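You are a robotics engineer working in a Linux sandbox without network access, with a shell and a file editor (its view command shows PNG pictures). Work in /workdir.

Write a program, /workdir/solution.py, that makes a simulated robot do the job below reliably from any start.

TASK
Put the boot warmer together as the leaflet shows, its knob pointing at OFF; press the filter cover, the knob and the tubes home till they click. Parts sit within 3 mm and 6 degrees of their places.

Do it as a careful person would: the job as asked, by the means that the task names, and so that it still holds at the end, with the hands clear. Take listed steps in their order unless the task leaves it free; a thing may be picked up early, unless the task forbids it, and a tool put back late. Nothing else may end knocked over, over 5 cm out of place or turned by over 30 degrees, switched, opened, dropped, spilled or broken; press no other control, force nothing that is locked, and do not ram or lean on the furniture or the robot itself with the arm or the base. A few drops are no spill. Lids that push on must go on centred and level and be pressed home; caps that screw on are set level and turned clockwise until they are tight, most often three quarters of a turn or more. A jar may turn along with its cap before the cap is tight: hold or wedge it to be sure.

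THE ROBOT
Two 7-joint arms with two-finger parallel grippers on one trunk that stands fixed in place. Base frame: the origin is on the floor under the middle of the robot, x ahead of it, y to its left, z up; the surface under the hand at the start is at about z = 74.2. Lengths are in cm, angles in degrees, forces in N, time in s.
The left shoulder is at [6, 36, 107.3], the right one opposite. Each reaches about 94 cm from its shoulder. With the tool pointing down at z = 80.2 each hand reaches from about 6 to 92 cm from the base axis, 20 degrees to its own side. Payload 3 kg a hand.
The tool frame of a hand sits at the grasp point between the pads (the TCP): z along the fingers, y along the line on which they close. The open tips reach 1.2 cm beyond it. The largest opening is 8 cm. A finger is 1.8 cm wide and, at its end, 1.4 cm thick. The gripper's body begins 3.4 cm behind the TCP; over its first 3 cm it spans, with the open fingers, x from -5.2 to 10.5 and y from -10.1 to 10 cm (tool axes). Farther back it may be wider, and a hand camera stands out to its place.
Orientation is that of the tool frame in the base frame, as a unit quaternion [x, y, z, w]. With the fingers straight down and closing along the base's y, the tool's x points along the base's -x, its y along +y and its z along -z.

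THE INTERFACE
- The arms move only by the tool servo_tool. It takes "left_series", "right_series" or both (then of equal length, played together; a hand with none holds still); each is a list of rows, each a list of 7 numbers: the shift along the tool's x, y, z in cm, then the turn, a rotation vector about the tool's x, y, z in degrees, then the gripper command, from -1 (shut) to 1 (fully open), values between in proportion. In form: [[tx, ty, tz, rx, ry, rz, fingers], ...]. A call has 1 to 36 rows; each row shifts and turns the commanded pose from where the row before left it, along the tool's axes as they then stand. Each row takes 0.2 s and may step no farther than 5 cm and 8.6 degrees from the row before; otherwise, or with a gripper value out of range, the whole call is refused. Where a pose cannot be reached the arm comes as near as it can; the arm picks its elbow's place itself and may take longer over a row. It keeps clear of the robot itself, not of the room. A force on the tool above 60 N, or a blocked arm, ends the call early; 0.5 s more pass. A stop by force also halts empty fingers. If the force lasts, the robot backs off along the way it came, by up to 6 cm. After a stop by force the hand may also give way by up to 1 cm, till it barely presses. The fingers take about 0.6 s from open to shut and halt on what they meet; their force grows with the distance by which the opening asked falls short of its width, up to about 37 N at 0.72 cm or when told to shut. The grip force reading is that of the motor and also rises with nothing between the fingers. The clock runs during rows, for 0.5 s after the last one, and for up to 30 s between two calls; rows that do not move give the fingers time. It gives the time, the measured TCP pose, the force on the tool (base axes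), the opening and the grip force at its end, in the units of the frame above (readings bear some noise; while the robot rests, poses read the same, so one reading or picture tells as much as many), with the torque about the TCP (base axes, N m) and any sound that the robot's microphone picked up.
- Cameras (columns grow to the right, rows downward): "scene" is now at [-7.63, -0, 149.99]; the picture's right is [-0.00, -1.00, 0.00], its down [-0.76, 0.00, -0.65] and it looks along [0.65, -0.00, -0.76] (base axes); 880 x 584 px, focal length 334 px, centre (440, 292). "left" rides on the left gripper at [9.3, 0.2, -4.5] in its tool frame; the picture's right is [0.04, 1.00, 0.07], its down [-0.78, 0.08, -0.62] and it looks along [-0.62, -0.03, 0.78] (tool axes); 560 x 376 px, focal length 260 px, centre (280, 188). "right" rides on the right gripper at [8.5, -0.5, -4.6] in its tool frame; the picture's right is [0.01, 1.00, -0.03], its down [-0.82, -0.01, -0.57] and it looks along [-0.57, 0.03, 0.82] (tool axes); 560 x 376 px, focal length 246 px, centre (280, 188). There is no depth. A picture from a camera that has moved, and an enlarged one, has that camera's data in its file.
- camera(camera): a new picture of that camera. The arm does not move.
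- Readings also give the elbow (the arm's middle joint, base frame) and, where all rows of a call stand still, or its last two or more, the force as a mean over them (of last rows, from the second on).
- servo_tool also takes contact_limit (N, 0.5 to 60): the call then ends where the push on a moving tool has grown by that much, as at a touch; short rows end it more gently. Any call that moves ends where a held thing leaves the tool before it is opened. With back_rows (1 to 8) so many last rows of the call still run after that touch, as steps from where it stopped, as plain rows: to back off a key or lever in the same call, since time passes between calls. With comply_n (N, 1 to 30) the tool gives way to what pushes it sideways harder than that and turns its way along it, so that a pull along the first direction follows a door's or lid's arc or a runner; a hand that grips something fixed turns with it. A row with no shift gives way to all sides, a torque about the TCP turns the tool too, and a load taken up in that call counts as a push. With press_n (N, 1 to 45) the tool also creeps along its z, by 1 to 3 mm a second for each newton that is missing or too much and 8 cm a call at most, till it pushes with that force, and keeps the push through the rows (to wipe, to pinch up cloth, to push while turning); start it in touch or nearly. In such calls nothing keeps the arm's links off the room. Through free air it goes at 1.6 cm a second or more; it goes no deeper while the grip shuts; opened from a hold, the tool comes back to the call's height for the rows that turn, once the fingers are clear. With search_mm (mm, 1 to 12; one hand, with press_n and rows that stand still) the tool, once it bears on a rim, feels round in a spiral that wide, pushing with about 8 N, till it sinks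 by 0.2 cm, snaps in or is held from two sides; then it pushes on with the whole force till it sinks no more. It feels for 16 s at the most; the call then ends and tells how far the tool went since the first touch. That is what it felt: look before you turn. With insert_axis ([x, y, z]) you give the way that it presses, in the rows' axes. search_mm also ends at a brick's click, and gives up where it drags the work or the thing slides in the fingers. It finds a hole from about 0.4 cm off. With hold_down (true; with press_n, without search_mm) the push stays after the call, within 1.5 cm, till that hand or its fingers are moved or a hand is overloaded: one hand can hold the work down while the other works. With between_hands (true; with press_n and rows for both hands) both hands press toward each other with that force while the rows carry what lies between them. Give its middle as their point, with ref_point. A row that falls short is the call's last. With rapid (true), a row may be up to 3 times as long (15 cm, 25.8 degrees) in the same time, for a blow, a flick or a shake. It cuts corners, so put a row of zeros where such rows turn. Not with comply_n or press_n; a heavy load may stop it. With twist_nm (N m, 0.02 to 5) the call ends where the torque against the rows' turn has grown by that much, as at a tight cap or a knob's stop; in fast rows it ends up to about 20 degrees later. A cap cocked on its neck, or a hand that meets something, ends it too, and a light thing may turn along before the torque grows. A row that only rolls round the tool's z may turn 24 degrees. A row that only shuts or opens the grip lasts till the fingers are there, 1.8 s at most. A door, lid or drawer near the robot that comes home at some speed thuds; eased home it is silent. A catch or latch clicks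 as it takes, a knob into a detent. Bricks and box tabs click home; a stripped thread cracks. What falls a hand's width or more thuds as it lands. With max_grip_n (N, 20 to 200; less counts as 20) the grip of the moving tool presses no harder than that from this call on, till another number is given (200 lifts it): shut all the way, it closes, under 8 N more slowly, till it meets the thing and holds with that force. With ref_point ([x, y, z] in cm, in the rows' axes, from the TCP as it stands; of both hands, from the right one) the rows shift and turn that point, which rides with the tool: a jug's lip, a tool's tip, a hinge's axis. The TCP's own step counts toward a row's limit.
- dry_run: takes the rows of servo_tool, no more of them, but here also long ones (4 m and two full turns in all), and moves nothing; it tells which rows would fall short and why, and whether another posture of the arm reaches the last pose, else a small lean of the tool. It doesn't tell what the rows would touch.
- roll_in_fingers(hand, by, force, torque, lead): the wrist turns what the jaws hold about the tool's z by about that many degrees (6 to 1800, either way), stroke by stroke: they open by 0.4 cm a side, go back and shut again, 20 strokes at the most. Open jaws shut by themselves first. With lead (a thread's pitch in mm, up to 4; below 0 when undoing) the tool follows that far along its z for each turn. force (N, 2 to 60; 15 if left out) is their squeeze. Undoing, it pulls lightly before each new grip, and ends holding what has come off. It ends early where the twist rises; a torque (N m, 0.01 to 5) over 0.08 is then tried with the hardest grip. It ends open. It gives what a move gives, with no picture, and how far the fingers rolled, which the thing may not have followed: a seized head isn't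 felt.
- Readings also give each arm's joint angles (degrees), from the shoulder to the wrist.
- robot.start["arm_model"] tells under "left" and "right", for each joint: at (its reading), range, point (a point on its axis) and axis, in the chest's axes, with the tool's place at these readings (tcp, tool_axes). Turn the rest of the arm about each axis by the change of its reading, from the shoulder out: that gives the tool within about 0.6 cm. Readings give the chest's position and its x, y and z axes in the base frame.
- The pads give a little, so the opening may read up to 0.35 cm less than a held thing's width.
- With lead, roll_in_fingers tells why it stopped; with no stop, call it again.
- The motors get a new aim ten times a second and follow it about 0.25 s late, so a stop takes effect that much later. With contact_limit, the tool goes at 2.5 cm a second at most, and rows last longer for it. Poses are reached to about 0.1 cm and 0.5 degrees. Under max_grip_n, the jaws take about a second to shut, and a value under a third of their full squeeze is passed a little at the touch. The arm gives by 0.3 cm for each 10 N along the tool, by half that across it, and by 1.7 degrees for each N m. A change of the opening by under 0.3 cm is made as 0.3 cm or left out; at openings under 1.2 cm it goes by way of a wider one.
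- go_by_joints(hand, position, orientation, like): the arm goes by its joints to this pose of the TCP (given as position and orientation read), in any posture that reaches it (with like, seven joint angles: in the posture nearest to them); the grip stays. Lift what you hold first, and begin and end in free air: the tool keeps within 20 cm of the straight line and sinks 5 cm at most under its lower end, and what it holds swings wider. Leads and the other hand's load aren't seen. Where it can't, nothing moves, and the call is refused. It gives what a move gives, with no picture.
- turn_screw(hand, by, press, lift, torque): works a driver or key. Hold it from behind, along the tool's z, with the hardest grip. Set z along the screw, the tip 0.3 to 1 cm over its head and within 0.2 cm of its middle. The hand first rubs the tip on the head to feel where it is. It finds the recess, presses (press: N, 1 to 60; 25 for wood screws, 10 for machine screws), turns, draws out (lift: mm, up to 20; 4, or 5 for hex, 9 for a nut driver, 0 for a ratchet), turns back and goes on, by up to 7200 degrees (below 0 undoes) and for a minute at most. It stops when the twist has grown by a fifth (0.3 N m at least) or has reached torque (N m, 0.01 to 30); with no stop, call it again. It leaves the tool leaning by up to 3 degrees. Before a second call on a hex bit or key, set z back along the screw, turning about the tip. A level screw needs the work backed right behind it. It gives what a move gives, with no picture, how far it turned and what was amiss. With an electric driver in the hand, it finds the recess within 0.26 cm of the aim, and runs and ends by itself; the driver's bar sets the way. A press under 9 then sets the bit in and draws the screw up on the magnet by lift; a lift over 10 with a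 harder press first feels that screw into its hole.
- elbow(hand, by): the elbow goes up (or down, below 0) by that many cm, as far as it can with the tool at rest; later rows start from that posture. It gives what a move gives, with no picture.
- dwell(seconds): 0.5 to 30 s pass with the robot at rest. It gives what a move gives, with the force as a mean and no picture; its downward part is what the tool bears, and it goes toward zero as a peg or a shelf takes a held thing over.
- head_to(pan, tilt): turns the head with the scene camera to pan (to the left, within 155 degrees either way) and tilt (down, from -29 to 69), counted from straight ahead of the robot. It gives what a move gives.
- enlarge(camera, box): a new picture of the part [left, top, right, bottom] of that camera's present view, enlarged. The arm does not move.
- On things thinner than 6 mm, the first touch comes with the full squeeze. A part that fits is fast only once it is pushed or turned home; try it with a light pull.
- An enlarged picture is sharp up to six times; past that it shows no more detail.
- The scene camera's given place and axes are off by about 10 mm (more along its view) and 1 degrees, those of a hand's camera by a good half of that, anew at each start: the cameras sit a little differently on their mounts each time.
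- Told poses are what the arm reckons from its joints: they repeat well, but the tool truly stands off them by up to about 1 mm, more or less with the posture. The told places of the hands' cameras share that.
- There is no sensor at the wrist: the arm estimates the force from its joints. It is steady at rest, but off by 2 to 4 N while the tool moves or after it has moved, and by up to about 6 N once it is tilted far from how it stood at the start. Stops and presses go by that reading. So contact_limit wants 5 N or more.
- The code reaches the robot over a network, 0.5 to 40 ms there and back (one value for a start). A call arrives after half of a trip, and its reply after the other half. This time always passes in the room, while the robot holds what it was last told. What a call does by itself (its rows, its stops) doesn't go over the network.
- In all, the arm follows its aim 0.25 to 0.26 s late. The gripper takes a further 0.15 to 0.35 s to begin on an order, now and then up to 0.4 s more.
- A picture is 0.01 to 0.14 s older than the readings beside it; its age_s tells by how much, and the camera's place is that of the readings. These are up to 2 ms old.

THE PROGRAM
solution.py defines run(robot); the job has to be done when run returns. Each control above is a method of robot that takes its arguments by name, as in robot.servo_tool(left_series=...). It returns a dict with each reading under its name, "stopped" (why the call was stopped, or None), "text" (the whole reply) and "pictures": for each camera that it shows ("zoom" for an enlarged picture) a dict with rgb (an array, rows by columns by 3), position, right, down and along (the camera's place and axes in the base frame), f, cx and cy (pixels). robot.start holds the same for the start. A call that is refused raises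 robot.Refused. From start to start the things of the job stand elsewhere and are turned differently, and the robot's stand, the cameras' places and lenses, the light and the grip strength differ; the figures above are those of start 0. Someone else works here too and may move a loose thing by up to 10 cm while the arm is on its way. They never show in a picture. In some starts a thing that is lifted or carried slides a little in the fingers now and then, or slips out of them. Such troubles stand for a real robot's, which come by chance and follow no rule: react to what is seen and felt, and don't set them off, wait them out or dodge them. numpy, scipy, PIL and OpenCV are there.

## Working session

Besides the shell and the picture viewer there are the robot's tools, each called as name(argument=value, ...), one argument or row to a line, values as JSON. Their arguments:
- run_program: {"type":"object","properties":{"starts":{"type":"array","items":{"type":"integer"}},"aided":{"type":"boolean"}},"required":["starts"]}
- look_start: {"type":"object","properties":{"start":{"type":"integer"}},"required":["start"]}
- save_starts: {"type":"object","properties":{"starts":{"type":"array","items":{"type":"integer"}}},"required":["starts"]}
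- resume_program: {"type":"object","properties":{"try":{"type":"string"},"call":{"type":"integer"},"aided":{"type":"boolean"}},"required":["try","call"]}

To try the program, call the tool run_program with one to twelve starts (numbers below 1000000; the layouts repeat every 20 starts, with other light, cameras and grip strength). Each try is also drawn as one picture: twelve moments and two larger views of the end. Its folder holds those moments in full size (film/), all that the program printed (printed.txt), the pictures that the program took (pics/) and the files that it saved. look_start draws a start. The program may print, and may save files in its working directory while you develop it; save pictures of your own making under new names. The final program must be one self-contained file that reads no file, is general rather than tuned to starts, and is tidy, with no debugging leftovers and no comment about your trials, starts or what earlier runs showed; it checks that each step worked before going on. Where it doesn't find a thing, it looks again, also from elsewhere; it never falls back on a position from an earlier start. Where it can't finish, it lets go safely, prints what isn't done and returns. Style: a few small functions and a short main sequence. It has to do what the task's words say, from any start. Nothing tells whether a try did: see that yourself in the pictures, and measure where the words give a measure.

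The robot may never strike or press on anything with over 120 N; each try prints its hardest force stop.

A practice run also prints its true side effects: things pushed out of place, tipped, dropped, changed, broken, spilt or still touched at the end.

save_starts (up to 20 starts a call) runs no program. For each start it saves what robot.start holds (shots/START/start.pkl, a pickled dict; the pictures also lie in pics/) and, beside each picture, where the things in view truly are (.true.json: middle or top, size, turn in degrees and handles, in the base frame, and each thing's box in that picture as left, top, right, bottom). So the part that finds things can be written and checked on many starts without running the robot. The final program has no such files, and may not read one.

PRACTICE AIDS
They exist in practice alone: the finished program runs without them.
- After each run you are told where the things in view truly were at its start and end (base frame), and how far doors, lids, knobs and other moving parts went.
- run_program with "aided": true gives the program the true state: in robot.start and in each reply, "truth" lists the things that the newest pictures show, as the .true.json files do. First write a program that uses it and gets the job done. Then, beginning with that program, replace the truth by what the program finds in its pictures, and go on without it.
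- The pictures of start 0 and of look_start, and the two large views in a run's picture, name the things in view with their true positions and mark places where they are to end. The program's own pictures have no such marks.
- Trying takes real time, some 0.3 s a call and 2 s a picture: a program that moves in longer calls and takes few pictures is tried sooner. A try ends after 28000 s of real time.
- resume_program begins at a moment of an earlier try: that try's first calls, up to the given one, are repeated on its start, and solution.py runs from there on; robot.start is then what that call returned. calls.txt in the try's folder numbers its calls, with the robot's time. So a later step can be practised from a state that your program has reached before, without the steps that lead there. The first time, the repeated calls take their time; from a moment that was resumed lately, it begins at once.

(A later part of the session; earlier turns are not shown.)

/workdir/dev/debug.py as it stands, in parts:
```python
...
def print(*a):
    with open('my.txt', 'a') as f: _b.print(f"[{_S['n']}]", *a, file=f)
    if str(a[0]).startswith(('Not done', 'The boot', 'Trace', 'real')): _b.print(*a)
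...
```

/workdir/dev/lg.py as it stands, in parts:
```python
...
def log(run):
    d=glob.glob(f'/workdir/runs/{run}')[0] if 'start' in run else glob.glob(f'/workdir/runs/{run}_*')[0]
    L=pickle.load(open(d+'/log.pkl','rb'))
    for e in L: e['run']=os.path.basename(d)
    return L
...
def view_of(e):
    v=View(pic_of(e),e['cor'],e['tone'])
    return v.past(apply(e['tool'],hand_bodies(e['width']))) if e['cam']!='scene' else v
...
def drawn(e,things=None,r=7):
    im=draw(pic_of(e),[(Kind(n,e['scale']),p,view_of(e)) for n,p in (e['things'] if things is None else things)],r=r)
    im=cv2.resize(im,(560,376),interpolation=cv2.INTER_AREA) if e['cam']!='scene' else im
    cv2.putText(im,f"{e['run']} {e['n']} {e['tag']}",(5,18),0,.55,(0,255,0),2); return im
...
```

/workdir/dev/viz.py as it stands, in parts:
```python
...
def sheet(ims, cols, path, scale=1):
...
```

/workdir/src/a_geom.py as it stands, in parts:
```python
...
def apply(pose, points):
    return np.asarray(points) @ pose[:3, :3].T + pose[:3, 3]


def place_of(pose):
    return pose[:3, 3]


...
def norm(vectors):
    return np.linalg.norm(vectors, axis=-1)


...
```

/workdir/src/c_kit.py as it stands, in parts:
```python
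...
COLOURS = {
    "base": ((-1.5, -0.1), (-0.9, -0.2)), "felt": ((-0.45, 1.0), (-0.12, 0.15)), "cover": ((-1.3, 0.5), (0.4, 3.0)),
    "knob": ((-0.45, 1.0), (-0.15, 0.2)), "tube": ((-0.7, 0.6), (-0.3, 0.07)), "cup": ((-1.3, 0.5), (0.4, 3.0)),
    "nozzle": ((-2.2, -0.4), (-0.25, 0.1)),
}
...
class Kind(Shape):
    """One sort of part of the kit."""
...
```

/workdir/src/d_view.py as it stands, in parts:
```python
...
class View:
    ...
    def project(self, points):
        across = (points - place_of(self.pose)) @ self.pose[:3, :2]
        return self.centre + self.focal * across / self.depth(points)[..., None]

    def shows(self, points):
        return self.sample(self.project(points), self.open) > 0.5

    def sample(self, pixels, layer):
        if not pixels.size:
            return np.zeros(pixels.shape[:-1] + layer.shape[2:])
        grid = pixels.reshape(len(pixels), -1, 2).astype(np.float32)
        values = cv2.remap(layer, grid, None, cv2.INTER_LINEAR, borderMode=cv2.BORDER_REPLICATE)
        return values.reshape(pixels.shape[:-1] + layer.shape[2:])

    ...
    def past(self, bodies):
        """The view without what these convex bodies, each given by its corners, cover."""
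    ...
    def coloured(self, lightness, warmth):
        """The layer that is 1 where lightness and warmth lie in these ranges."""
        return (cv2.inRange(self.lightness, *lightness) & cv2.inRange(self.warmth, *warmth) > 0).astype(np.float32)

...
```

```bash
cd /workdir && cat > dev/rng.sh <<'EOF'
#!/bin/bash
# rng.sh RUN from to [file]
awk -F'[][]' -v a=$2 -v b=$3 '$2>=a && $2<=b' /workdir/runs/$1/${4:-my.txt} | cut -c1-${W:-200}
EOF
chmod +x dev/rng.sh; dev/rng.sh 026_start42 146 190; echo; dev/rng.sh 026_start43 174 268
```

```text
[147]  seat s0.84 (array([ 0.09,  0.04, -0.  ]), array([ 0.01,  0.03, -0.36]))
[147]  inspect s0.84 True off [ 0.18  0.19 -0.38] err [ 0.23  0.16 -0.42] tilt 0.3/0
[149] PICK tube left cost 10.6 lean 15 [76.54  3.48 76.27] to seat
[152]  close s0.69 moved [-2.91  1.72  0.  ] err [-0.17 -3.2   0.07] tilt 90.0/90
[152] Setback: the tube lies otherwise than it was seen.
[155] look_round missing [] bad ['tube err [-0.17 -3.2   0.07] tilt 90.0/90'] clutter 10
[155] PICK tube right cost 9.9 lean 15 [73.63  5.2  76.27] to seat
[159]  close s0.62 moved [0.21 3.24 0.  ] err [0.04 0.04 0.07] tilt 90.0/90
[159] Setback: the tube lies otherwise than it was seen.
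[163] PICK tube right cost 9.6 lean 30 [73.84  8.44 76.27] to seat
[167] ! go_by_joints r {}  [] pos [73.53, 3.29, 96.86] F [-0.7, 0.2, -1.1] w 5.07
[169]  close s0.70 moved [ 0.03 -0.03  0.  ] err [0.07 0.01 0.07] tilt 90.0/90
[176]  hold s0.77 w 3.44 slid [-0.24  0.    0.23] [ 0.29 -0.15  0.51] err [ 0.05 -0.06 -0.31] tilt 179.5/1
[176]  seat s0.75 (array([ 0.47, -0.19,  0.02]), array([0.02, 0.01, 0.17]))
[178]  hold s0.84 w 3.44 slid [ 0.06 -0.01 -0.09] [-0.03 -0.45 -0.05] err [ 0.1  -0.06 -0.32] tilt 179.7/0
[178]  seat s0.51 (array([ 0.14, -0.14,  0.  ]), array([0.02, 0.  , 0.73]))
[181] ! servo_tool r {'press_n': 20}  ['heard: snap'] pos [63.64, -25.99, 92.07] F [-5.3, 0.8, 19.5] w 3.44
[181]  lowered [ 0.   0.1 -0.3]
[186]  seat s0.85 (array([ 0.11, -0.13, -0.02]), array([ 0.01,  0.14, -1.53]))
[186]  inspect s0.85 False off [0. 0. 0.] err [-0.04  0.05 -0.04] tilt 0.0/0
[189] PICK cup right cost 1.7 lean 0 [52.07  5.19 75.35] to seat

[175]  seat s0.83 (array([-0.  ,  0.02, -0.01]), array([ 0.02,  0.02, -0.17]))
[175]  inspect s0.86 True off [ 0.    0.02 -0.16] err [-0.03 -0.08 -0.23] tilt 0.3/180
[177] PICK tube left cost 11.0 lean 15 [76.89 11.   75.08] to seat
[180]  close s0.65 moved [-1.36  1.22  0.  ] err [-1.57  1.12 -0.02] tilt 90.0/90
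[180] Setback: the tube lies otherwise than it was seen.
[183] look_round missing [] bad ['tube err [-1.57  1.12 -0.02] tilt 90.0/90'] clutter 20
[183] PICK tube left cost 14.2 lean 15 [75.53 12.22 75.08] to seat
[187]  close s0.81 moved [ 1.32 -1.08  0.  ] err [-0.26  0.04 -0.02] tilt 90.0/90
[187] Setback: the tube lies otherwise than it was seen.
[190] PICK tube left cost 11.2 lean 15 [76.84 11.14 75.08] to seat
[193]  close s0.56 moved [ 0.26 -0.03  0.  ] err [ 0.01  0.01 -0.02] tilt 90.0/90
[199]  hold s0.59 w 3.48 slid [-0.38 -0.    0.15] [0.01 0.93 0.03] err [-0.01  0.08 -0.02] tilt 178.9/1
[200]  seat s0.41 False
[200] Setback: the base is not where it was seen.
[208] PICK tube right cost 10.0 lean 15 [68.35  7.44 75.08] to seat
[211]  close s0.78 moved [0.2  0.02 0.  ] err [-0.05  0.07 -0.02] tilt 90.0/90
[218]  hold s0.89 w 3.44 slid [ 0.06 -0.05  0.07] [ 0.   -0.19 -0.06] err [ 0.03  0.05 -0.18] tilt 0.3/180
[219]  seat s0.79 (array([0.01, 0.03, 0.  ]), array([ 0.05, -0.01,  0.05]))
[222] ! servo_tool r {'press_n': 20}  ['heard: snap'] pos [69.68, -22.98, 85.88] F [-5.7, -1.5, 19.9] w 3.44
[222]  lowered [ 0.06  0.07 -0.07]
[228]  seat s0.83 (array([-0.  ,  0.02, -0.01]), array([0.06, 0.02, 0.01]))
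[228]  inspect s0.83 False off [0. 0. 0.] err [-0.03 -0.05 -0.07] tilt 0.0/180
[232] PICK cup right cost 2.2 lean 0 [ 46.36 -16.57  74.14] to seat
[234]  close s0.89 moved [-0.01  0.02  0.  ] err [-0.16 -0.06  0.04] tilt 0.2/0
[240]  hold s0.78 w 5.72 slid [-0.1  -0.    0.02] [ 0.   -0.13 -0.  ] err [-0.07  0.01 -0.03] tilt 0.2/0
[240]  seat s0.81 (array([-0.05,  0.01, -0.01]), array([ 0.01, -0.01, -0.09]))
[242]  lowered [ 0.04  0.03 -0.08]
[246]  seat s0.80 (array([-0.03,  0.01,  0.01]), array([-0.  , -0.01, -0.1 ]))
[246]  inspect s0.89 True off [-0.05 -0.06  0.05] err [-0.06 -0.09  0.03] tilt 0.7/0
[249] PICK cup right cost 2.4 lean 0 [ 48.56 -38.65  74.13] to seat
[251]  close s0.88 moved [-0.17  0.05  0.  ] err [-0.11 -0.    0.03] tilt 0.0/0
[258]  hold s0.76 w 5.72 slid [-0.09  0.03  0.05] [-0.02 -0.06 -0.  ] err [-0.04  0.01 -0.12] tilt 0.3/0
[258]  seat s0.85 (array([-0.03, -0.06, -0.03]), array([-0.01, -0.  ,  0.21]))
[260]  lowered [-0.05  0.06 -0.12]
[261] ! servo_tool r {}  ['heard: thud'] pos [70.21, -10.6, 90.63] F [-2.4, -1.6, -1.6] w 6.4
[264]  seat s0.32 False
[264]  inspect s0.32 None off [-21.89 -28.02  -7.36] err [-21.31 -15.7   -7.37] tilt 0.0/0
[264] Setback: the base is not where it was seen.
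[267] look_round missing ['cup'] bad [] clutter 19
```

```bash
cd /workdir && dev/rng.sh 026_start57 275 297; echo; dev/rng.sh 026_start54 110 205; echo; dev/rng.sh 026_start54 125 140 mycalls.txt
```

```text
[276]  seat s0.79 (array([-0.19, -0.11,  0.  ]), array([ 0.01, -0.02, -0.08]))
[276]  inspect s0.98 True off [-0.11 -0.03 -0.  ] err [ 0.03 -0.03  0.09] tilt 0.9/0
[278] PICK nozzle right cost 0.1 lean 0 [39.31 24.76 76.78] to seat
[281]  close s0.98 moved [0.09 0.03 0.  ] err [ 0.1  -0.01  0.08] tilt 0.0/0
[287]  hold s0.77 w 4.09 slid [ 0.03 -0.09 -0.02] [-0.01  0.02  0.  ] err [ 0.03 -0.1   0.02] tilt 0.6/0
[287]  seat s0.78 (array([-0.13, -0.07, -0.02]), array([-0.  , -0.01,  0.01]))
[289]  lowered [ 0.05 -0.    0.02]
[293]  seat s0.34 False
[293]  inspect s0.34 None off [-14.77  13.1  -18.01] err [-14.6   13.09 -17.92] tilt 0.0/0
[293] Setback: the base is not where it was seen.
[296] look_round missing ['nozzle'] bad [] clutter 8

[113]  seat s0.79 (array([-0.04,  0.14, -0.01]), array([ 0.05, -0.06, -0.09]))
[113]  inspect s0.80 True off [-0.1   0.19  0.19] err [-0.05  0.1   0.17] tilt 0.9/0 yaw -0.3
[115] PUSH tube [-2.98  0.33 -0.  ]
[118]  close s0.79 moved [ 0.16 -0.04  0.  ] err [-0.02  0.01  0.12] tilt 90.0/90
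[125] PICK tube right cost 1.0 lean 0 [77.64 -1.71 82.  ] AWAY
[128]  close s0.73 moved [ 0.19 -0.02  0.  ] err [-0.07 -0.03  0.1 ] tilt 0.0/0
[137] ! servo_tool r {}  ['heard: thud, thud, thud'] pos [36.33, 6.35, 93.47] F [0.9, -1.5, -0.8] w 4.26
[139] look_round missing ['tube'] bad [] clutter 16
[142] above ['tube']
[142] above ['tube']
[147] above ['tube']
[151] above ['tube']
[154] above ['tube']
[158] above ['tube']
[162] above ['tube']
[162] PICK tube right cost 13.0 lean 45 [ 74.02 -15.76  76.32] to seat
[167]  close s0.68 moved [ 0.11 -0.26  0.  ] err [-0.07 -0.22  0.02] tilt 90.0/90
[173]  hold s0.93 w 3.5 slid [-0.08 -0.03  0.08] [ 0.06  0.03 -0.24] err [-0.06 -0.06  0.11] tilt 179.6/0
[174]  seat s0.76 (array([ 0.06,  0.09, -0.04]), array([-0.2 , -0.02, -0.24]))
[177] ! servo_tool r {'press_n': 10, 'search_mm': 4} ht hand): it sank and bears again, or is held from two sides ['heard: snap'] pos [66.62, 8.82, 92.51] F [-4.6, 0.4, 0.6] w 3.5
[178]  lowered [0.19 0.11 0.14]
[184]  seat s0.75 (array([0.16, 0.22, 0.03]), array([ 0.05,  0.01, -0.27]))
[184]  inspect s0.94 True off [ 0.25  0.13 -0.05] err [-0.05 -0.12  0.02] tilt 2.5/0
[189] look_round missing [] bad ['tube err [ 10.82  -7.59 -10.78] tilt 90.0/0'] clutter 14
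[189] PICK nozzle right cost 0.1 lean 0 [ 63.99 -18.54  78.13] AWAY
[191]  close s0.97 moved [0.08 0.08 0.  ] err [-0.03  0.04  0.03] tilt 0.0/0
[201] look_round missing [] bad ['tube err [ 10.82  -7.59 -10.78] tilt 90.0/0'] clutter 19
[204] above ['tube']
[204] above []
[204] Setback: no way was found to take the tube.

[125] t=None enlarge scene
[126] t=381.9 servo_tool r {}  [] pos [77.45, -18.0, 104.85] F [-0.1, -1.2, 1.5] w 5.2
[127] t=384.6 servo_tool r {}  [] pos [77.67, -1.79, 93.38] F [-0.9, -0.5, -0.1] w 5.2
[128] t=None enlarge right
[129] t=385.9 servo_tool r {}  [] pos [77.77, -1.74, 92.48] F [0.3, -0.1, 0.0] w 5.2
[130] t=389.0 servo_tool r {'contact_limit': 8}  [] pos [77.8, -1.77, 87.03] F [0.0, -0.6, 0.4] w 5.2
[131] t=390.8 servo_tool r {}  [] pos [77.79, -1.75, 87.0] F [-0.6, 0.1, 0.2] w 3.56
[132] t=392.3 servo_tool r {}  [] pos [77.82, -1.8, 93.42] F [-0.3, -1.6, -1.5] w 3.56
[133] t=400.1 servo_tool r {}  [] pos [36.48, 6.75, 99.77] F [1.4, -0.6, 2.5] w 3.56
[134] t=401.2 servo_tool r {}  [] pos [36.13, 6.3, 93.41] F [0.5, -0.3, 1.0] w 3.56
[135] t=405.6 servo_tool r {'contact_limit': 6} hand): the force on the tool changed by as much as was asked [] pos [36.39, 6.4, 86.98] F [0.6, -0.8, 2.3] w 3.56
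[136] t=406.9 servo_tool r {}  [] pos [36.39, 6.4, 86.98] F [0.7, -1.0, 1.5] w 4.26
[137] t=408.4 servo_tool r {}  ['heard: thud, thud, thud'] pos [36.33, 6.35, 93.47] F [0.9, -1.5, -0.8] w 4.26
[138] t=414.8 servo_tool r {}  [] pos [35.98, -52.09, 114.09] F [1.1, -1.3, 0.9] w 4.26
[139] t=None enlarge scene
[140] t=425.5 servo_tool r {}  [] pos [56.25, 8.65, 104.56] F [0.5, -0.9, 0.4] w 4.26
```

```bash
cd /workdir && cat runs/026_start54/printed.txt | head -20; ls runs/026_start54 runs/026_start54/film; cd dev && python3 lg.py 026_start54:125,139 && python3 - <<'EOF'
from lg import *
L=log('026_start54')
for e in L:
    if e['n'] in (125,139):
        for t in e['truth']: print(e['n'],t['name'],t.get('centre'),t.get('size'),t.get('yaw'),t.get('tilt'), t.get('foot_top_z'))
        print([ (place_of(c[0]).round(),c[1][0].round(1)) for c in e['clutter']])
EOF
```

```text
Not done: a tube is not fitted; a cup is not fitted; a cup is not fitted; a nozzle is not fitted; a nozzle is not fitted.
real 898 s, cpu 291
runs/026_start54:
calls.txt
film
film.png
log.pkl
my.txt
mycalls.txt
pics
printed.txt
solution.py

runs/026_start54/film:
00_0s.png
01_40s.png
02_68s.png
03_123s.png
04_182s.png
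05_233s.png
06_298s.png
07_382s.png
08_493s.png
09_726s.png
10_913s.png
11_1109s.png
125 boot warmer base [64.3, 2.5, 78.1] [22.0, 15.0, 7.4] -76.0 0 [74.5, 81.8]
125 felt filter [59.6, 6.0, 80.5] [5.4, 3.6, 1.8] -77.0 0 [79.6, 81.4]
125 drip cup [45.8, -24.8, 75.3] [5.8, 5.8, 1.7] -117.0 0 [74.4, 76.1]
125 nozzle [49.1, 14.0, 78.1] [4.4, 4.4, 7.2] 50.0 0 [74.4, 81.7]
125 drip cup [43.4, -8.5, 75.3] [5.8, 5.8, 1.7] 163.0 0 [74.4, 76.1]
125 nozzle [64.1, -18.5, 78.1] [4.4, 4.4, 7.2] -19.0 0 [74.4, 81.7]
125 filter cover [59.5, 5.9, 80.8] [7.0, 5.2, 2.3] -77.0 0 [79.7, 82.0]
125 timer knob [61.6, -3.3, 80.6] [2.9, 2.9, 1.8] -76.0 0 [79.7, 81.5]
125 air tube [77.9, -1.7, 81.9] [3.6, 3.6, 15.0] -18.0 0 [74.5, 89.4]
125 air tube [74.2, -15.8, 76.3] [3.6, 3.6, 15.0] 174.0 90 [74.3, 78.2]
125 thumb nut [46.1, 59.6, 78.0] [2.9, 2.9, 2.0] -85.0 0 [77.0, 79.0]
125 boot scraper [56.2, 60.4, 79.4] [20.8, 25.8, 9.9] -85.0 0 [74.5, 84.4]
125 new sole brush [56.2, 60.4, 77.4] [5.2, 23.8, 4.4] -85.0 0 [75.2, 79.6]
125 worn sole brush [56.8, 41.3, 76.6] [5.2, 23.8, 4.4] -91.0 0 [74.4, 78.8]
[(array([32., 27., 75.]), np.float32(6.5)), (array([60., 57., 75.]), np.float32(5.0)), (array([57., 43., 75.]), np.float32(4.5)), (array([64., 42., 75.]), np.float32(4.4)), (array([ 28., -14.,  75.]), np.float32(4.2)), (array([48., 42., 75.]), np.float32(3.5)), (array([51., 42., 75.]), np.float32(3.5)), (array([67., 42., 75.]), np.float32(3.3)), (array([55., 54., 75.]), np.float32(3.2)), (array([ 36., -18.,  75.]), np.float32(3.0)), (array([61., 44., 75.]), np.float32(2.6)), (array([60., 41., 75.]), np.float32(2.5)), (array([54., 44., 75.]), np.float32(2.5)), (array([ 24., -13.,  75.]), np.float32(2.1)), (array([ 37., -29.,  75.]), np.float32(2.1)), (array([54., 41., 75.]), np.float32(2.0))]
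139 boot warmer base [64.3, 2.5, 78.1] [22.0, 15.0, 7.4] -76.0 0 [74.5, 81.8]
139 felt filter [59.6, 6.0, 80.5] [5.4, 3.6, 1.8] -77.0 0 [79.6, 81.4]
139 drip cup [45.8, -24.8, 75.3] [5.8, 5.8, 1.7] -117.0 0 [74.4, 76.1]
139 nozzle [49.1, 14.0, 78.1] [4.4, 4.4, 7.2] 50.0 0 [74.4, 81.7]
139 drip cup [43.4, -8.5, 75.3] [5.8, 5.8, 1.7] 163.0 0 [74.4, 76.1]
139 nozzle [64.1, -18.5, 78.1] [4.4, 4.4, 7.2] -19.0 0 [74.4, 81.7]
139 filter cover [59.5, 5.9, 80.8] [7.0, 5.2, 2.3] -77.0 0 [79.7, 82.0]
139 timer knob [61.6, -3.3, 80.6] [2.9, 2.9, 1.8] -76.0 0 [79.7, 81.5]
139 air tube [48.1, -0.1, 2.3] [3.6, 3.6, 15.0] 66.0 90 [-0.3, 4.8]
139 air tube [74.2, -15.8, 76.3] [3.6, 3.6, 15.0] 174.0 90 [74.3, 78.2]
139 thumb nut [46.1, 59.6, 78.0] [2.9, 2.9, 2.0] -85.0 0 [77.0, 79.0]
139 boot scraper [56.2, 60.4, 79.4] [20.8, 25.8, 9.9] -85.0 0 [74.5, 84.4]
139 new sole brush [56.2, 60.4, 77.4] [5.2, 23.8, 4.4] -85.0 0 [75.2, 79.6]
139 worn sole brush [56.8, 41.3, 76.6] [5.2, 23.8, 4.4] -91.0 0 [74.4, 78.8]
[(array([33., 27., 75.]), np.float32(6.0)), (array([60., 57., 75.]), np.float32(5.0)), (array([57., 43., 75.]), np.float32(4.5)), (array([64., 42., 75.]), np.float32(4.4)), (array([48., 42., 75.]), np.float32(3.5)), (array([51., 42., 75.]), np.float32(3.5)), (array([67., 42., 75.]), np.float32(3.5)), (array([ 36., -18.,  75.]), np.float32(3.0)), (array([56., 54., 75.]), np.float32(2.9)), (array([25., -3., 75.]), np.float32(2.7)), (array([61., 44., 75.]), np.float32(2.6)), (array([60., 41., 75.]), np.float32(2.5)), (array([54., 44., 75.]), np.float32(2.5)), (array([ 24., -13.,  75.]), np.float32(2.1)), (array([ 37., -29.,  75.]), np.float32(2.1)), (array([54., 41., 75.]), np.float32(2.0))]
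```

View /tmp/v.png

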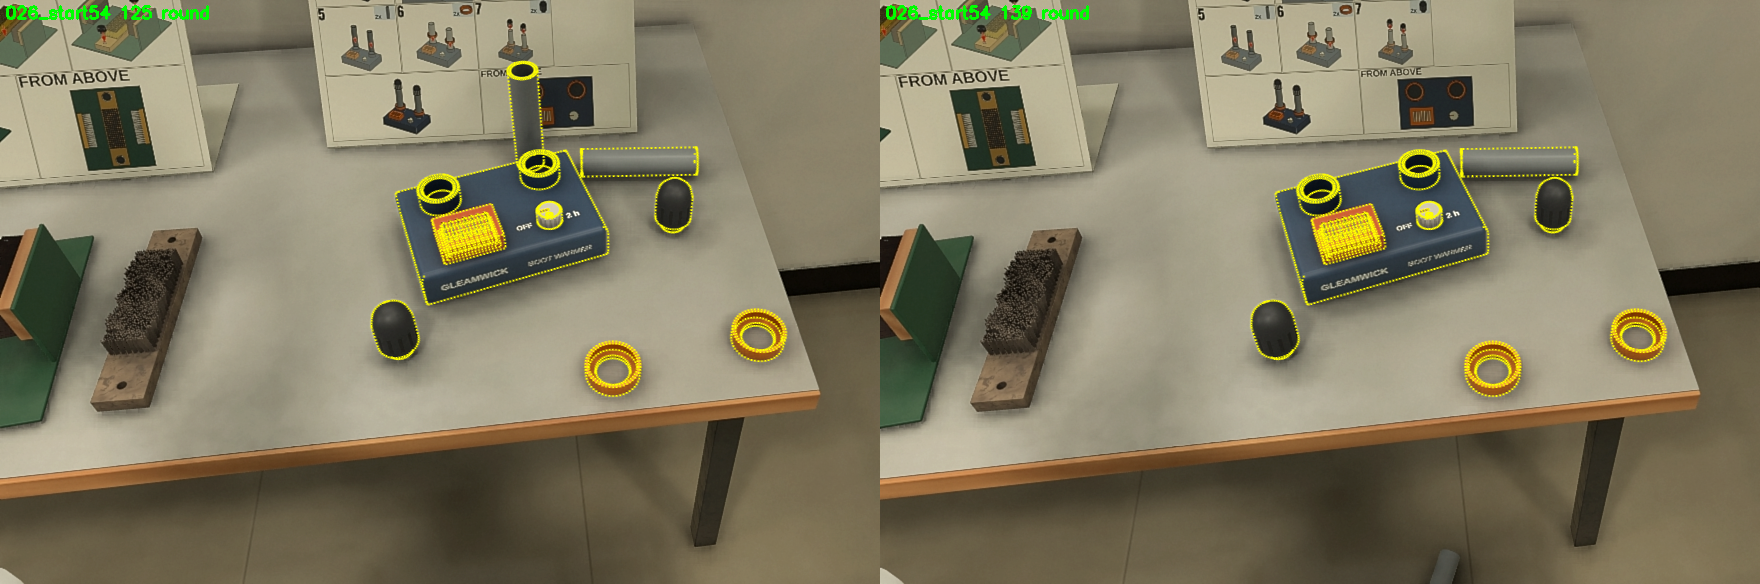

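```bash
cd /workdir/dev && python3 lg.py 026_start43:264,228,199 026_start57:293 026_start42:186,152
```

```text
(no output)
```

View /tmp/v.png

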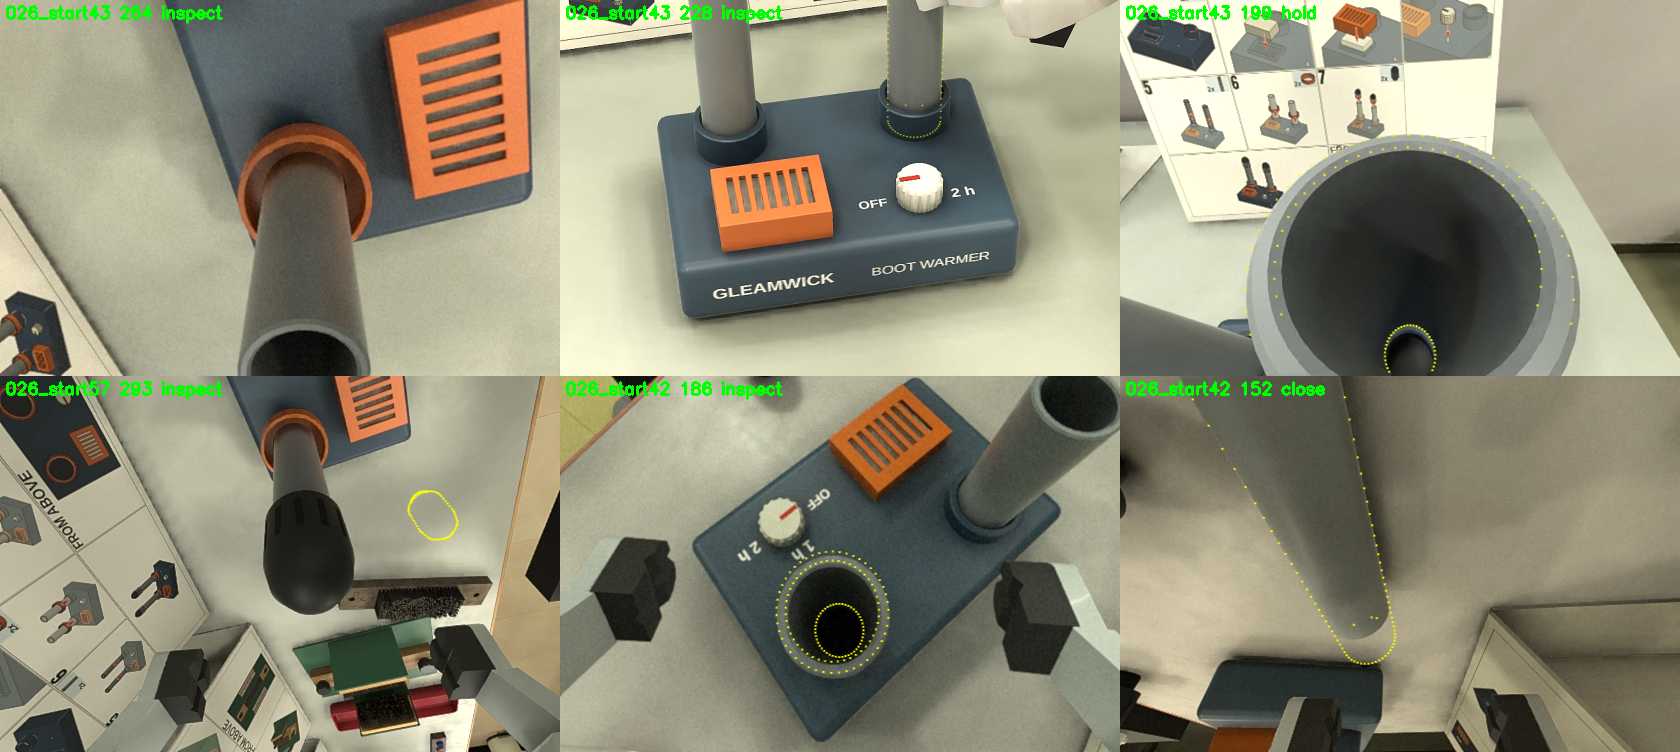

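```bash
cd /workdir/dev && python3 - <<'EOF'
from lg import *
ims=[]
for r,n in (('026_start48',124),('026_start57',47),('026_start48',140),('026_start54',189)):
    e=[e for e in log(r) if e['n']==n and e['tag']=='round'][0]
    ims.append(drawn(e,[t for t in e['things'] if t[0]=='tube']))
sheet(ims,2,'/tmp/v.png')
# colours of fitted tubes in scene & hand views
for d in sorted(glob.glob('/workdir/runs/02[56]_*')):
    L=log(os.path.basename(d)); out=[]
    for e in L:
        if e['tag'] in('round','hold'):
            b=None
            for n,p,s in e['parts']:
                if n=='tube' and s is not None and (e['tag']=='hold' and e['things'][0][0] in ('cup','nozzle') and norm((place_of(p)-place_of(e['things'][0][1]))[:2])<2 or e is L[-1]):
                    k=Kind('tube',e['scale']); v=view_of(e)
                    if e['tag']=='hold': v=v.past([apply(e['things'][0][1],Kind(e['things'][0][0],e['scale']).corners)])
                    pts=apply(p,k.inner_points); pts=pts[v.shows(pts)]
                    l=v.sample(v.project(pts),v.lightness); w=v.sample(v.project(pts),v.warmth)
                    out.append(f"{e['cam'][0]} {np.median(l):.2f}/{np.median(w):.2f}/{v.sample(v.project(pts),v.coloured(*COLOURS['tube'])).mean():.1f}")
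    print(os.path.basename(d),' '.join(out))
EOF
```

```text
025_start40 r -0.52/-0.03/0.9 l -0.12/-0.07/0.9 r -0.40/-0.02/0.9 r -0.52/-0.05/0.9 s -0.18/-0.04/0.7 s -0.57/-0.04/0.5
025_start42 s -0.40/-0.06/0.9 s -0.43/-0.07/0.9
025_start44 r -0.44/-0.09/0.8 r -0.38/-0.10/0.9 r -0.39/-0.10/0.9 l -0.37/-0.06/0.8 s -0.42/-0.09/0.7 s -1.00/-0.08/0.3
025_start46 s -0.37/-0.10/0.9
025_start48 s -0.23/-0.08/1.0
025_start50 r -0.61/-0.07/0.9 l -0.39/-0.05/0.8 l -0.41/-0.05/0.8 r -0.52/-0.01/0.7 s -0.42/-0.04/0.8 s -0.35/-0.04/0.8
025_start51 r -0.46/-0.09/0.9 r -0.49/-0.11/1.0 r -0.51/-0.06/0.9 l -0.32/-0.10/0.9 s -0.30/-0.07/0.8 s -0.47/-0.06/0.6
025_start55 r -0.41/-0.12/0.9 l -0.47/-0.11/0.9 l -0.34/-0.10/0.9 l -0.35/-0.10/0.9 s -0.41/-0.08/0.7 s -0.75/-0.07/0.4
026_start42 r -0.43/-0.08/1.0 r -0.30/-0.09/0.9 r -0.40/-0.08/0.9 r -0.27/-0.10/0.8 s -0.42/-0.04/0.7 s -0.44/-0.05/0.7
026_start43 r -0.55/-0.07/0.9 r -0.62/-0.07/0.9 s -0.47/0.01/0.8 s -0.51/-0.03/0.8
026_start46 r -0.38/-0.12/0.9 l -0.41/-0.08/0.9 r -0.43/-0.04/0.7 r -0.46/0.00/0.6 s -0.39/-0.06/0.8 s -0.52/-0.05/0.8
026_start48 l -0.25/-0.12/0.9 l -0.25/-0.12/0.9 l -0.38/-0.10/0.8 r -0.53/-0.04/0.9 s -0.32/-0.05/0.7 s -0.24/-0.05/0.8
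026_start52 l -0.22/-0.06/0.9 r -0.31/-0.06/0.9 l -0.24/-0.05/0.8 l -0.26/-0.05/0.8 s -0.15/-0.05/0.8 s -0.17/-0.03/0.8
026_start54 s -0.37/-0.08/0.9
026_start57 r -0.42/-0.07/0.9 r -0.62/-0.09/0.9 l -0.34/-0.09/0.8 r -0.65/-0.09/0.7 s -0.40/0.01/0.7 s -0.41/0.01/0.7
026_start58 r -0.29/-0.08/0.9 r -0.36/-0.08/0.9 r -0.18/-0.07/0.9 r -0.25/0.01/0.6 s -0.30/-0.02/0.7 s -0.17/-0.07/0.8
```

View /tmp/v.png

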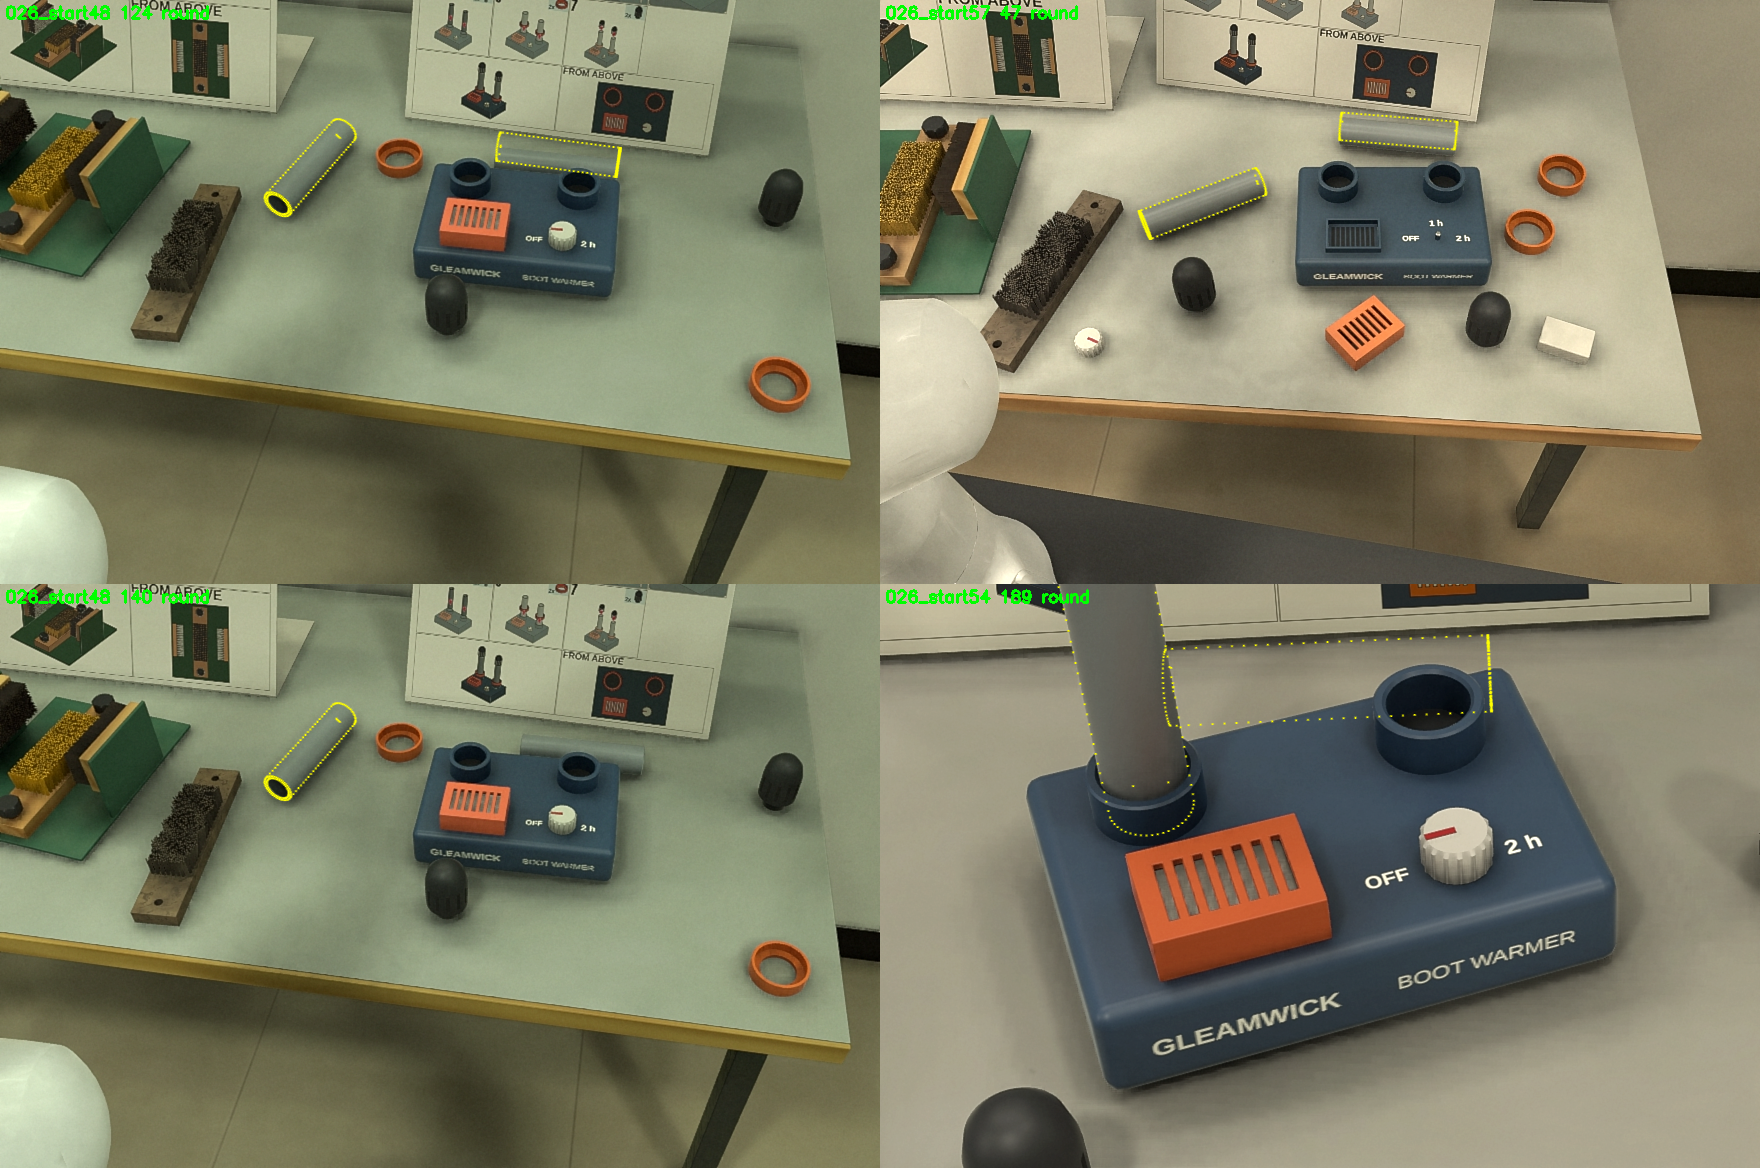

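```bash
cd /workdir && grep -h -B6 precheck runs/02[456]_*/my.txt | grep -E "precheck|lowered" | cut -c1-150 | head -70; cat dev/ed.py; cat dev/sum.sh
```

```text
[103]  lowered [-0.01 -0.21  0.18]
[108]  precheck s0.83 True off [-0.02 -0.15  0.28] err [-0.02 -0.03  0.14] tilt 0.5/0 yaw 0.0
[74]  lowered [-0.07 -0.2   0.13]
[79]  precheck s0.96 True off [-0.01  0.02  0.17] err [ 0.02 -0.05  0.1 ] tilt 0.3/0 yaw -0.5
[145]  lowered [-0.   -0.03  0.19]
[150]  precheck s0.90 True off [-0.09  0.    0.36] err [-0.   -0.08  0.23] tilt 1.3/0 yaw -0.6
[173]  lowered [ 0.08 -0.08  0.07]
[178]  precheck s0.83 True off [ 0.11 -0.17  0.05] err [ 0.07 -0.15 -0.12] tilt 1.0/0
[213]  lowered [0.04 0.06 0.2 ]
[219]  precheck s0.87 True off [0.25 0.   0.09] err [-0.05  0.05 -0.08] tilt 2.5/0
[94]  lowered [-0.01  0.02  0.15]
[99]  precheck s0.85 True off [ 0.05 -0.07  0.28] err [ 0.01 -0.16  0.16] tilt 0.9/0 yaw -0.0
[79]  lowered [ 0.02 -0.05  0.12]
[84]  precheck s0.96 True off [ 0.02 -0.08  0.2 ] err [0.08 0.   0.12] tilt 0.3/0 yaw 0.2
[118]  lowered [-0.06  0.02  0.18]
[123]  precheck s0.88 True off [0.05 0.02 0.37] err [0.07 0.13 0.31] tilt 1.1/0 yaw -0.2
[76]  lowered [ 0.04 -0.12  0.04]
[81]  precheck s0.97 True off [ 0.05 -0.19  0.09] err [ 0.   -0.07 -0.02] tilt 0.2/0 yaw 0.1
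[104]  lowered [-0.01  0.04  0.14]
[109]  precheck s0.85 True off [-0.05 -0.03  0.22] err [-0.01  0.1   0.08] tilt 0.9/0 yaw 0.1
[123]  lowered [ 0.01 -0.05  0.2 ]
[128]  precheck s0.85 True off [-0.01 -0.01  0.33] err [0.01 0.05 0.28] tilt 0.7/0 yaw 0.4
[150]  lowered [ 0.11 -0.12  0.13]
[155]  precheck s0.86 True off [0.09 0.01 0.08] err [ 0.03  0.01 -0.01] tilt 0.2/0
[178]  lowered [-0.03 -0.02 -0.09]
[184]  precheck s0.87 True off [0.15 0.07 0.07] err [ 0.09  0.11 -0.02] tilt 0.8/180
[77]  lowered [0.07 0.08 0.09]
[82]  precheck s0.96 True off [-0.02  0.03  0.15] err [ 0.01 -0.03  0.06] tilt 0.4/0 yaw -0.3
[78]  lowered [0.06 0.1  0.05]
[83]  precheck s0.98 True off [ 0.01 -0.06  0.12] err [-0.09 -0.08 -0.09] tilt 0.5/0 yaw -0.5
[105]  lowered [ 0.03 -0.01  0.19]
[110]  precheck s0.82 True off [ 0.11 -0.01  0.29] err [ 0.09 -0.09  0.13] tilt 1.0/0 yaw -1.0
[161]  lowered [0.08 0.05 0.03]
[168]  precheck s0.90 True off [ 0.13  0.2  -0.12] err [ 0.09  0.1  -0.28] tilt 0.2/180
[99]  lowered [-0.03  0.03  0.16]
[104]  precheck s0.85 True off [-0.01 -0.01  0.32] err [-0.05 -0.01  0.2 ] tilt 0.6/0 yaw -0.4
[171]  lowered [ 0.03 -0.01  0.22]
[178]  precheck s0.85 True off [ 0.14  0.06 -0.01] err [-0.    0.07 -0.13] tilt 0.2/0
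[90]  lowered [0.09 0.02 0.1 ]
[95]  precheck s0.96 True off [-0.    0.03  0.19] err [-0.04  0.01  0.02] tilt 0.9/0 yaw -0.3
[139]  lowered [ 0.04 -0.08  0.28]
[144]  precheck s0.90 True off [-0.05 -0.2   0.12] err [-0.06 -0.21  0.03] tilt 2.9/180
[168]  lowered [0.08 0.04 0.08]
[175]  precheck s0.88 True off [0.08 0.   0.11] err [0.03 0.02 0.03] tilt 0.5/180
[100]  lowered [ 0.02 -0.01  0.14]
[105]  precheck s0.89 True off [0.16 0.11 0.36] err [0.11 0.12 0.24] tilt 1.1/0 yaw -1.0
[97]  lowered [ 0.13 -0.02  0.08]
[102]  precheck s0.97 True off [-0.01 -0.05  0.14] err [-0.11 -0.06  0.03] tilt 0.6/0 yaw 0.5
[127]  lowered [ 0.01 -0.03  0.16]
[132]  precheck s0.88 True off [0.06 0.   0.44] err [0.09 0.02 0.29] tilt 1.5/0 yaw -1.0
[180]  lowered [ 0.1  -0.16  0.12]
[185]  precheck s0.89 True off [ 0.13 -0.01  0.01] err [ 0.07  0.05 -0.06] tilt 0.7/180
[207]  lowered [ 0.07 -0.03  0.26]
[213]  precheck s0.83 True off [-0.01 -0.06  0.27] err [-0.04 -0.1   0.2 ] tilt 0.6/180
[122]  lowered [ 0.03 -0.01  0.19]
[127]  precheck s0.79 True off [-0.11 -0.04  0.23] err [-0.1   0.09  0.06] tilt 1.5/0 yaw -0.5
[150]  lowered [ 0.09 -0.03  0.24]
[157]  precheck s0.90 True off [ 0.32  0.33 -0.31] err [ 0.38  0.43 -0.41] tilt 0.0/0
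[180]  lowered [ 0.11 -0.05  0.26]
[187]  precheck s0.88 True off [ 0.13 -0.06  0.28] err [0.12 0.05 0.18] tilt 0.7/180
import re,glob,textwrap
def sub(old,new):
    hits=[p for p in glob.glob('/workdir/src/*.py') if old in open(p).read()]
    assert len(hits)==1 and open(hits[0]).read().count(old)==1,(hits,old[:60])
    s=open(hits[0]).read(); open(hits[0],'w').write(s.replace(old,new))
def redef(new,name=None):
    """replace a top-level function/class, or a method if the text is indented"""
    new=new.strip('\n'); ind=re.match(' *',new).group() if new else ''
    name=name or re.search(r'(?:def|class) (\w+)',new).group(1)
    pat=r'^%s(?:def|class) %s\b.*?(?=^\n%s|\Z)'%(ind,name,'(?:    [@d]|\n)' if ind else '\n')
    hits=[(p,m) for p in glob.glob('/workdir/src/*.py') for m in re.finditer(pat,open(p).read(),re.S|re.M)]
    assert len(hits)==1,(name,len(hits))
    p,m=hits[0]; s=open(p).read()
    open(p,'w').write(s[:m.start()]+new+'\n'+s[m.end():] if new else s[:m.start()]+s[m.end()+2:])
#!/bin/bash
# short digest of runs
for d in /workdir/runs/$1*; do echo "== $(basename $d)"; python3 - $d <<'PY'
import re,sys
out=[]
for l in open(sys.argv[1]+'/my.txt'):
    l=l.rstrip(); m=re.match(r'\[(\d+)\] +(.*)',l)
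    if not m: out.append('\n'+l); continue
    n,t=m.groups()
    if t.startswith('PICK'): w=t.split(); out.append(f"{n}:{w[1][:3]}{w[2][0].upper()}{w[6]}"+('>away' if 'AWAY' in t else ''))
    elif t.startswith('PUSH'): out.append(f"{n}:{t}")
    elif t.startswith('Setback'): out.append(f"\n  !{n} {t[9:110]}\n")
    elif t.startswith('inspect'): out.append('ok' if 'True' in t else '')
    elif t.startswith('look_round') and 'missing [] bad []' not in t:
        s=re.sub(r" tilt.*?'|'| clutter.*|missing \[\] | bad \[\]","",t[11:])[:90]
        key=re.sub(r'[-\d. ]','',s)
        if key!=globals().get('last'): out.append(f"<{n} {s}>")
        last=key
    elif t.startswith('! ') and 'snap' not in t: out.append(f"({n} {t[2:].split(' pos')[0]})")
    elif t.startswith(('Not done','The boot','real','Trace','VERDICT')): out.append(f"{n} "+t[:120])
print(' '.join(out))
PY
done
```

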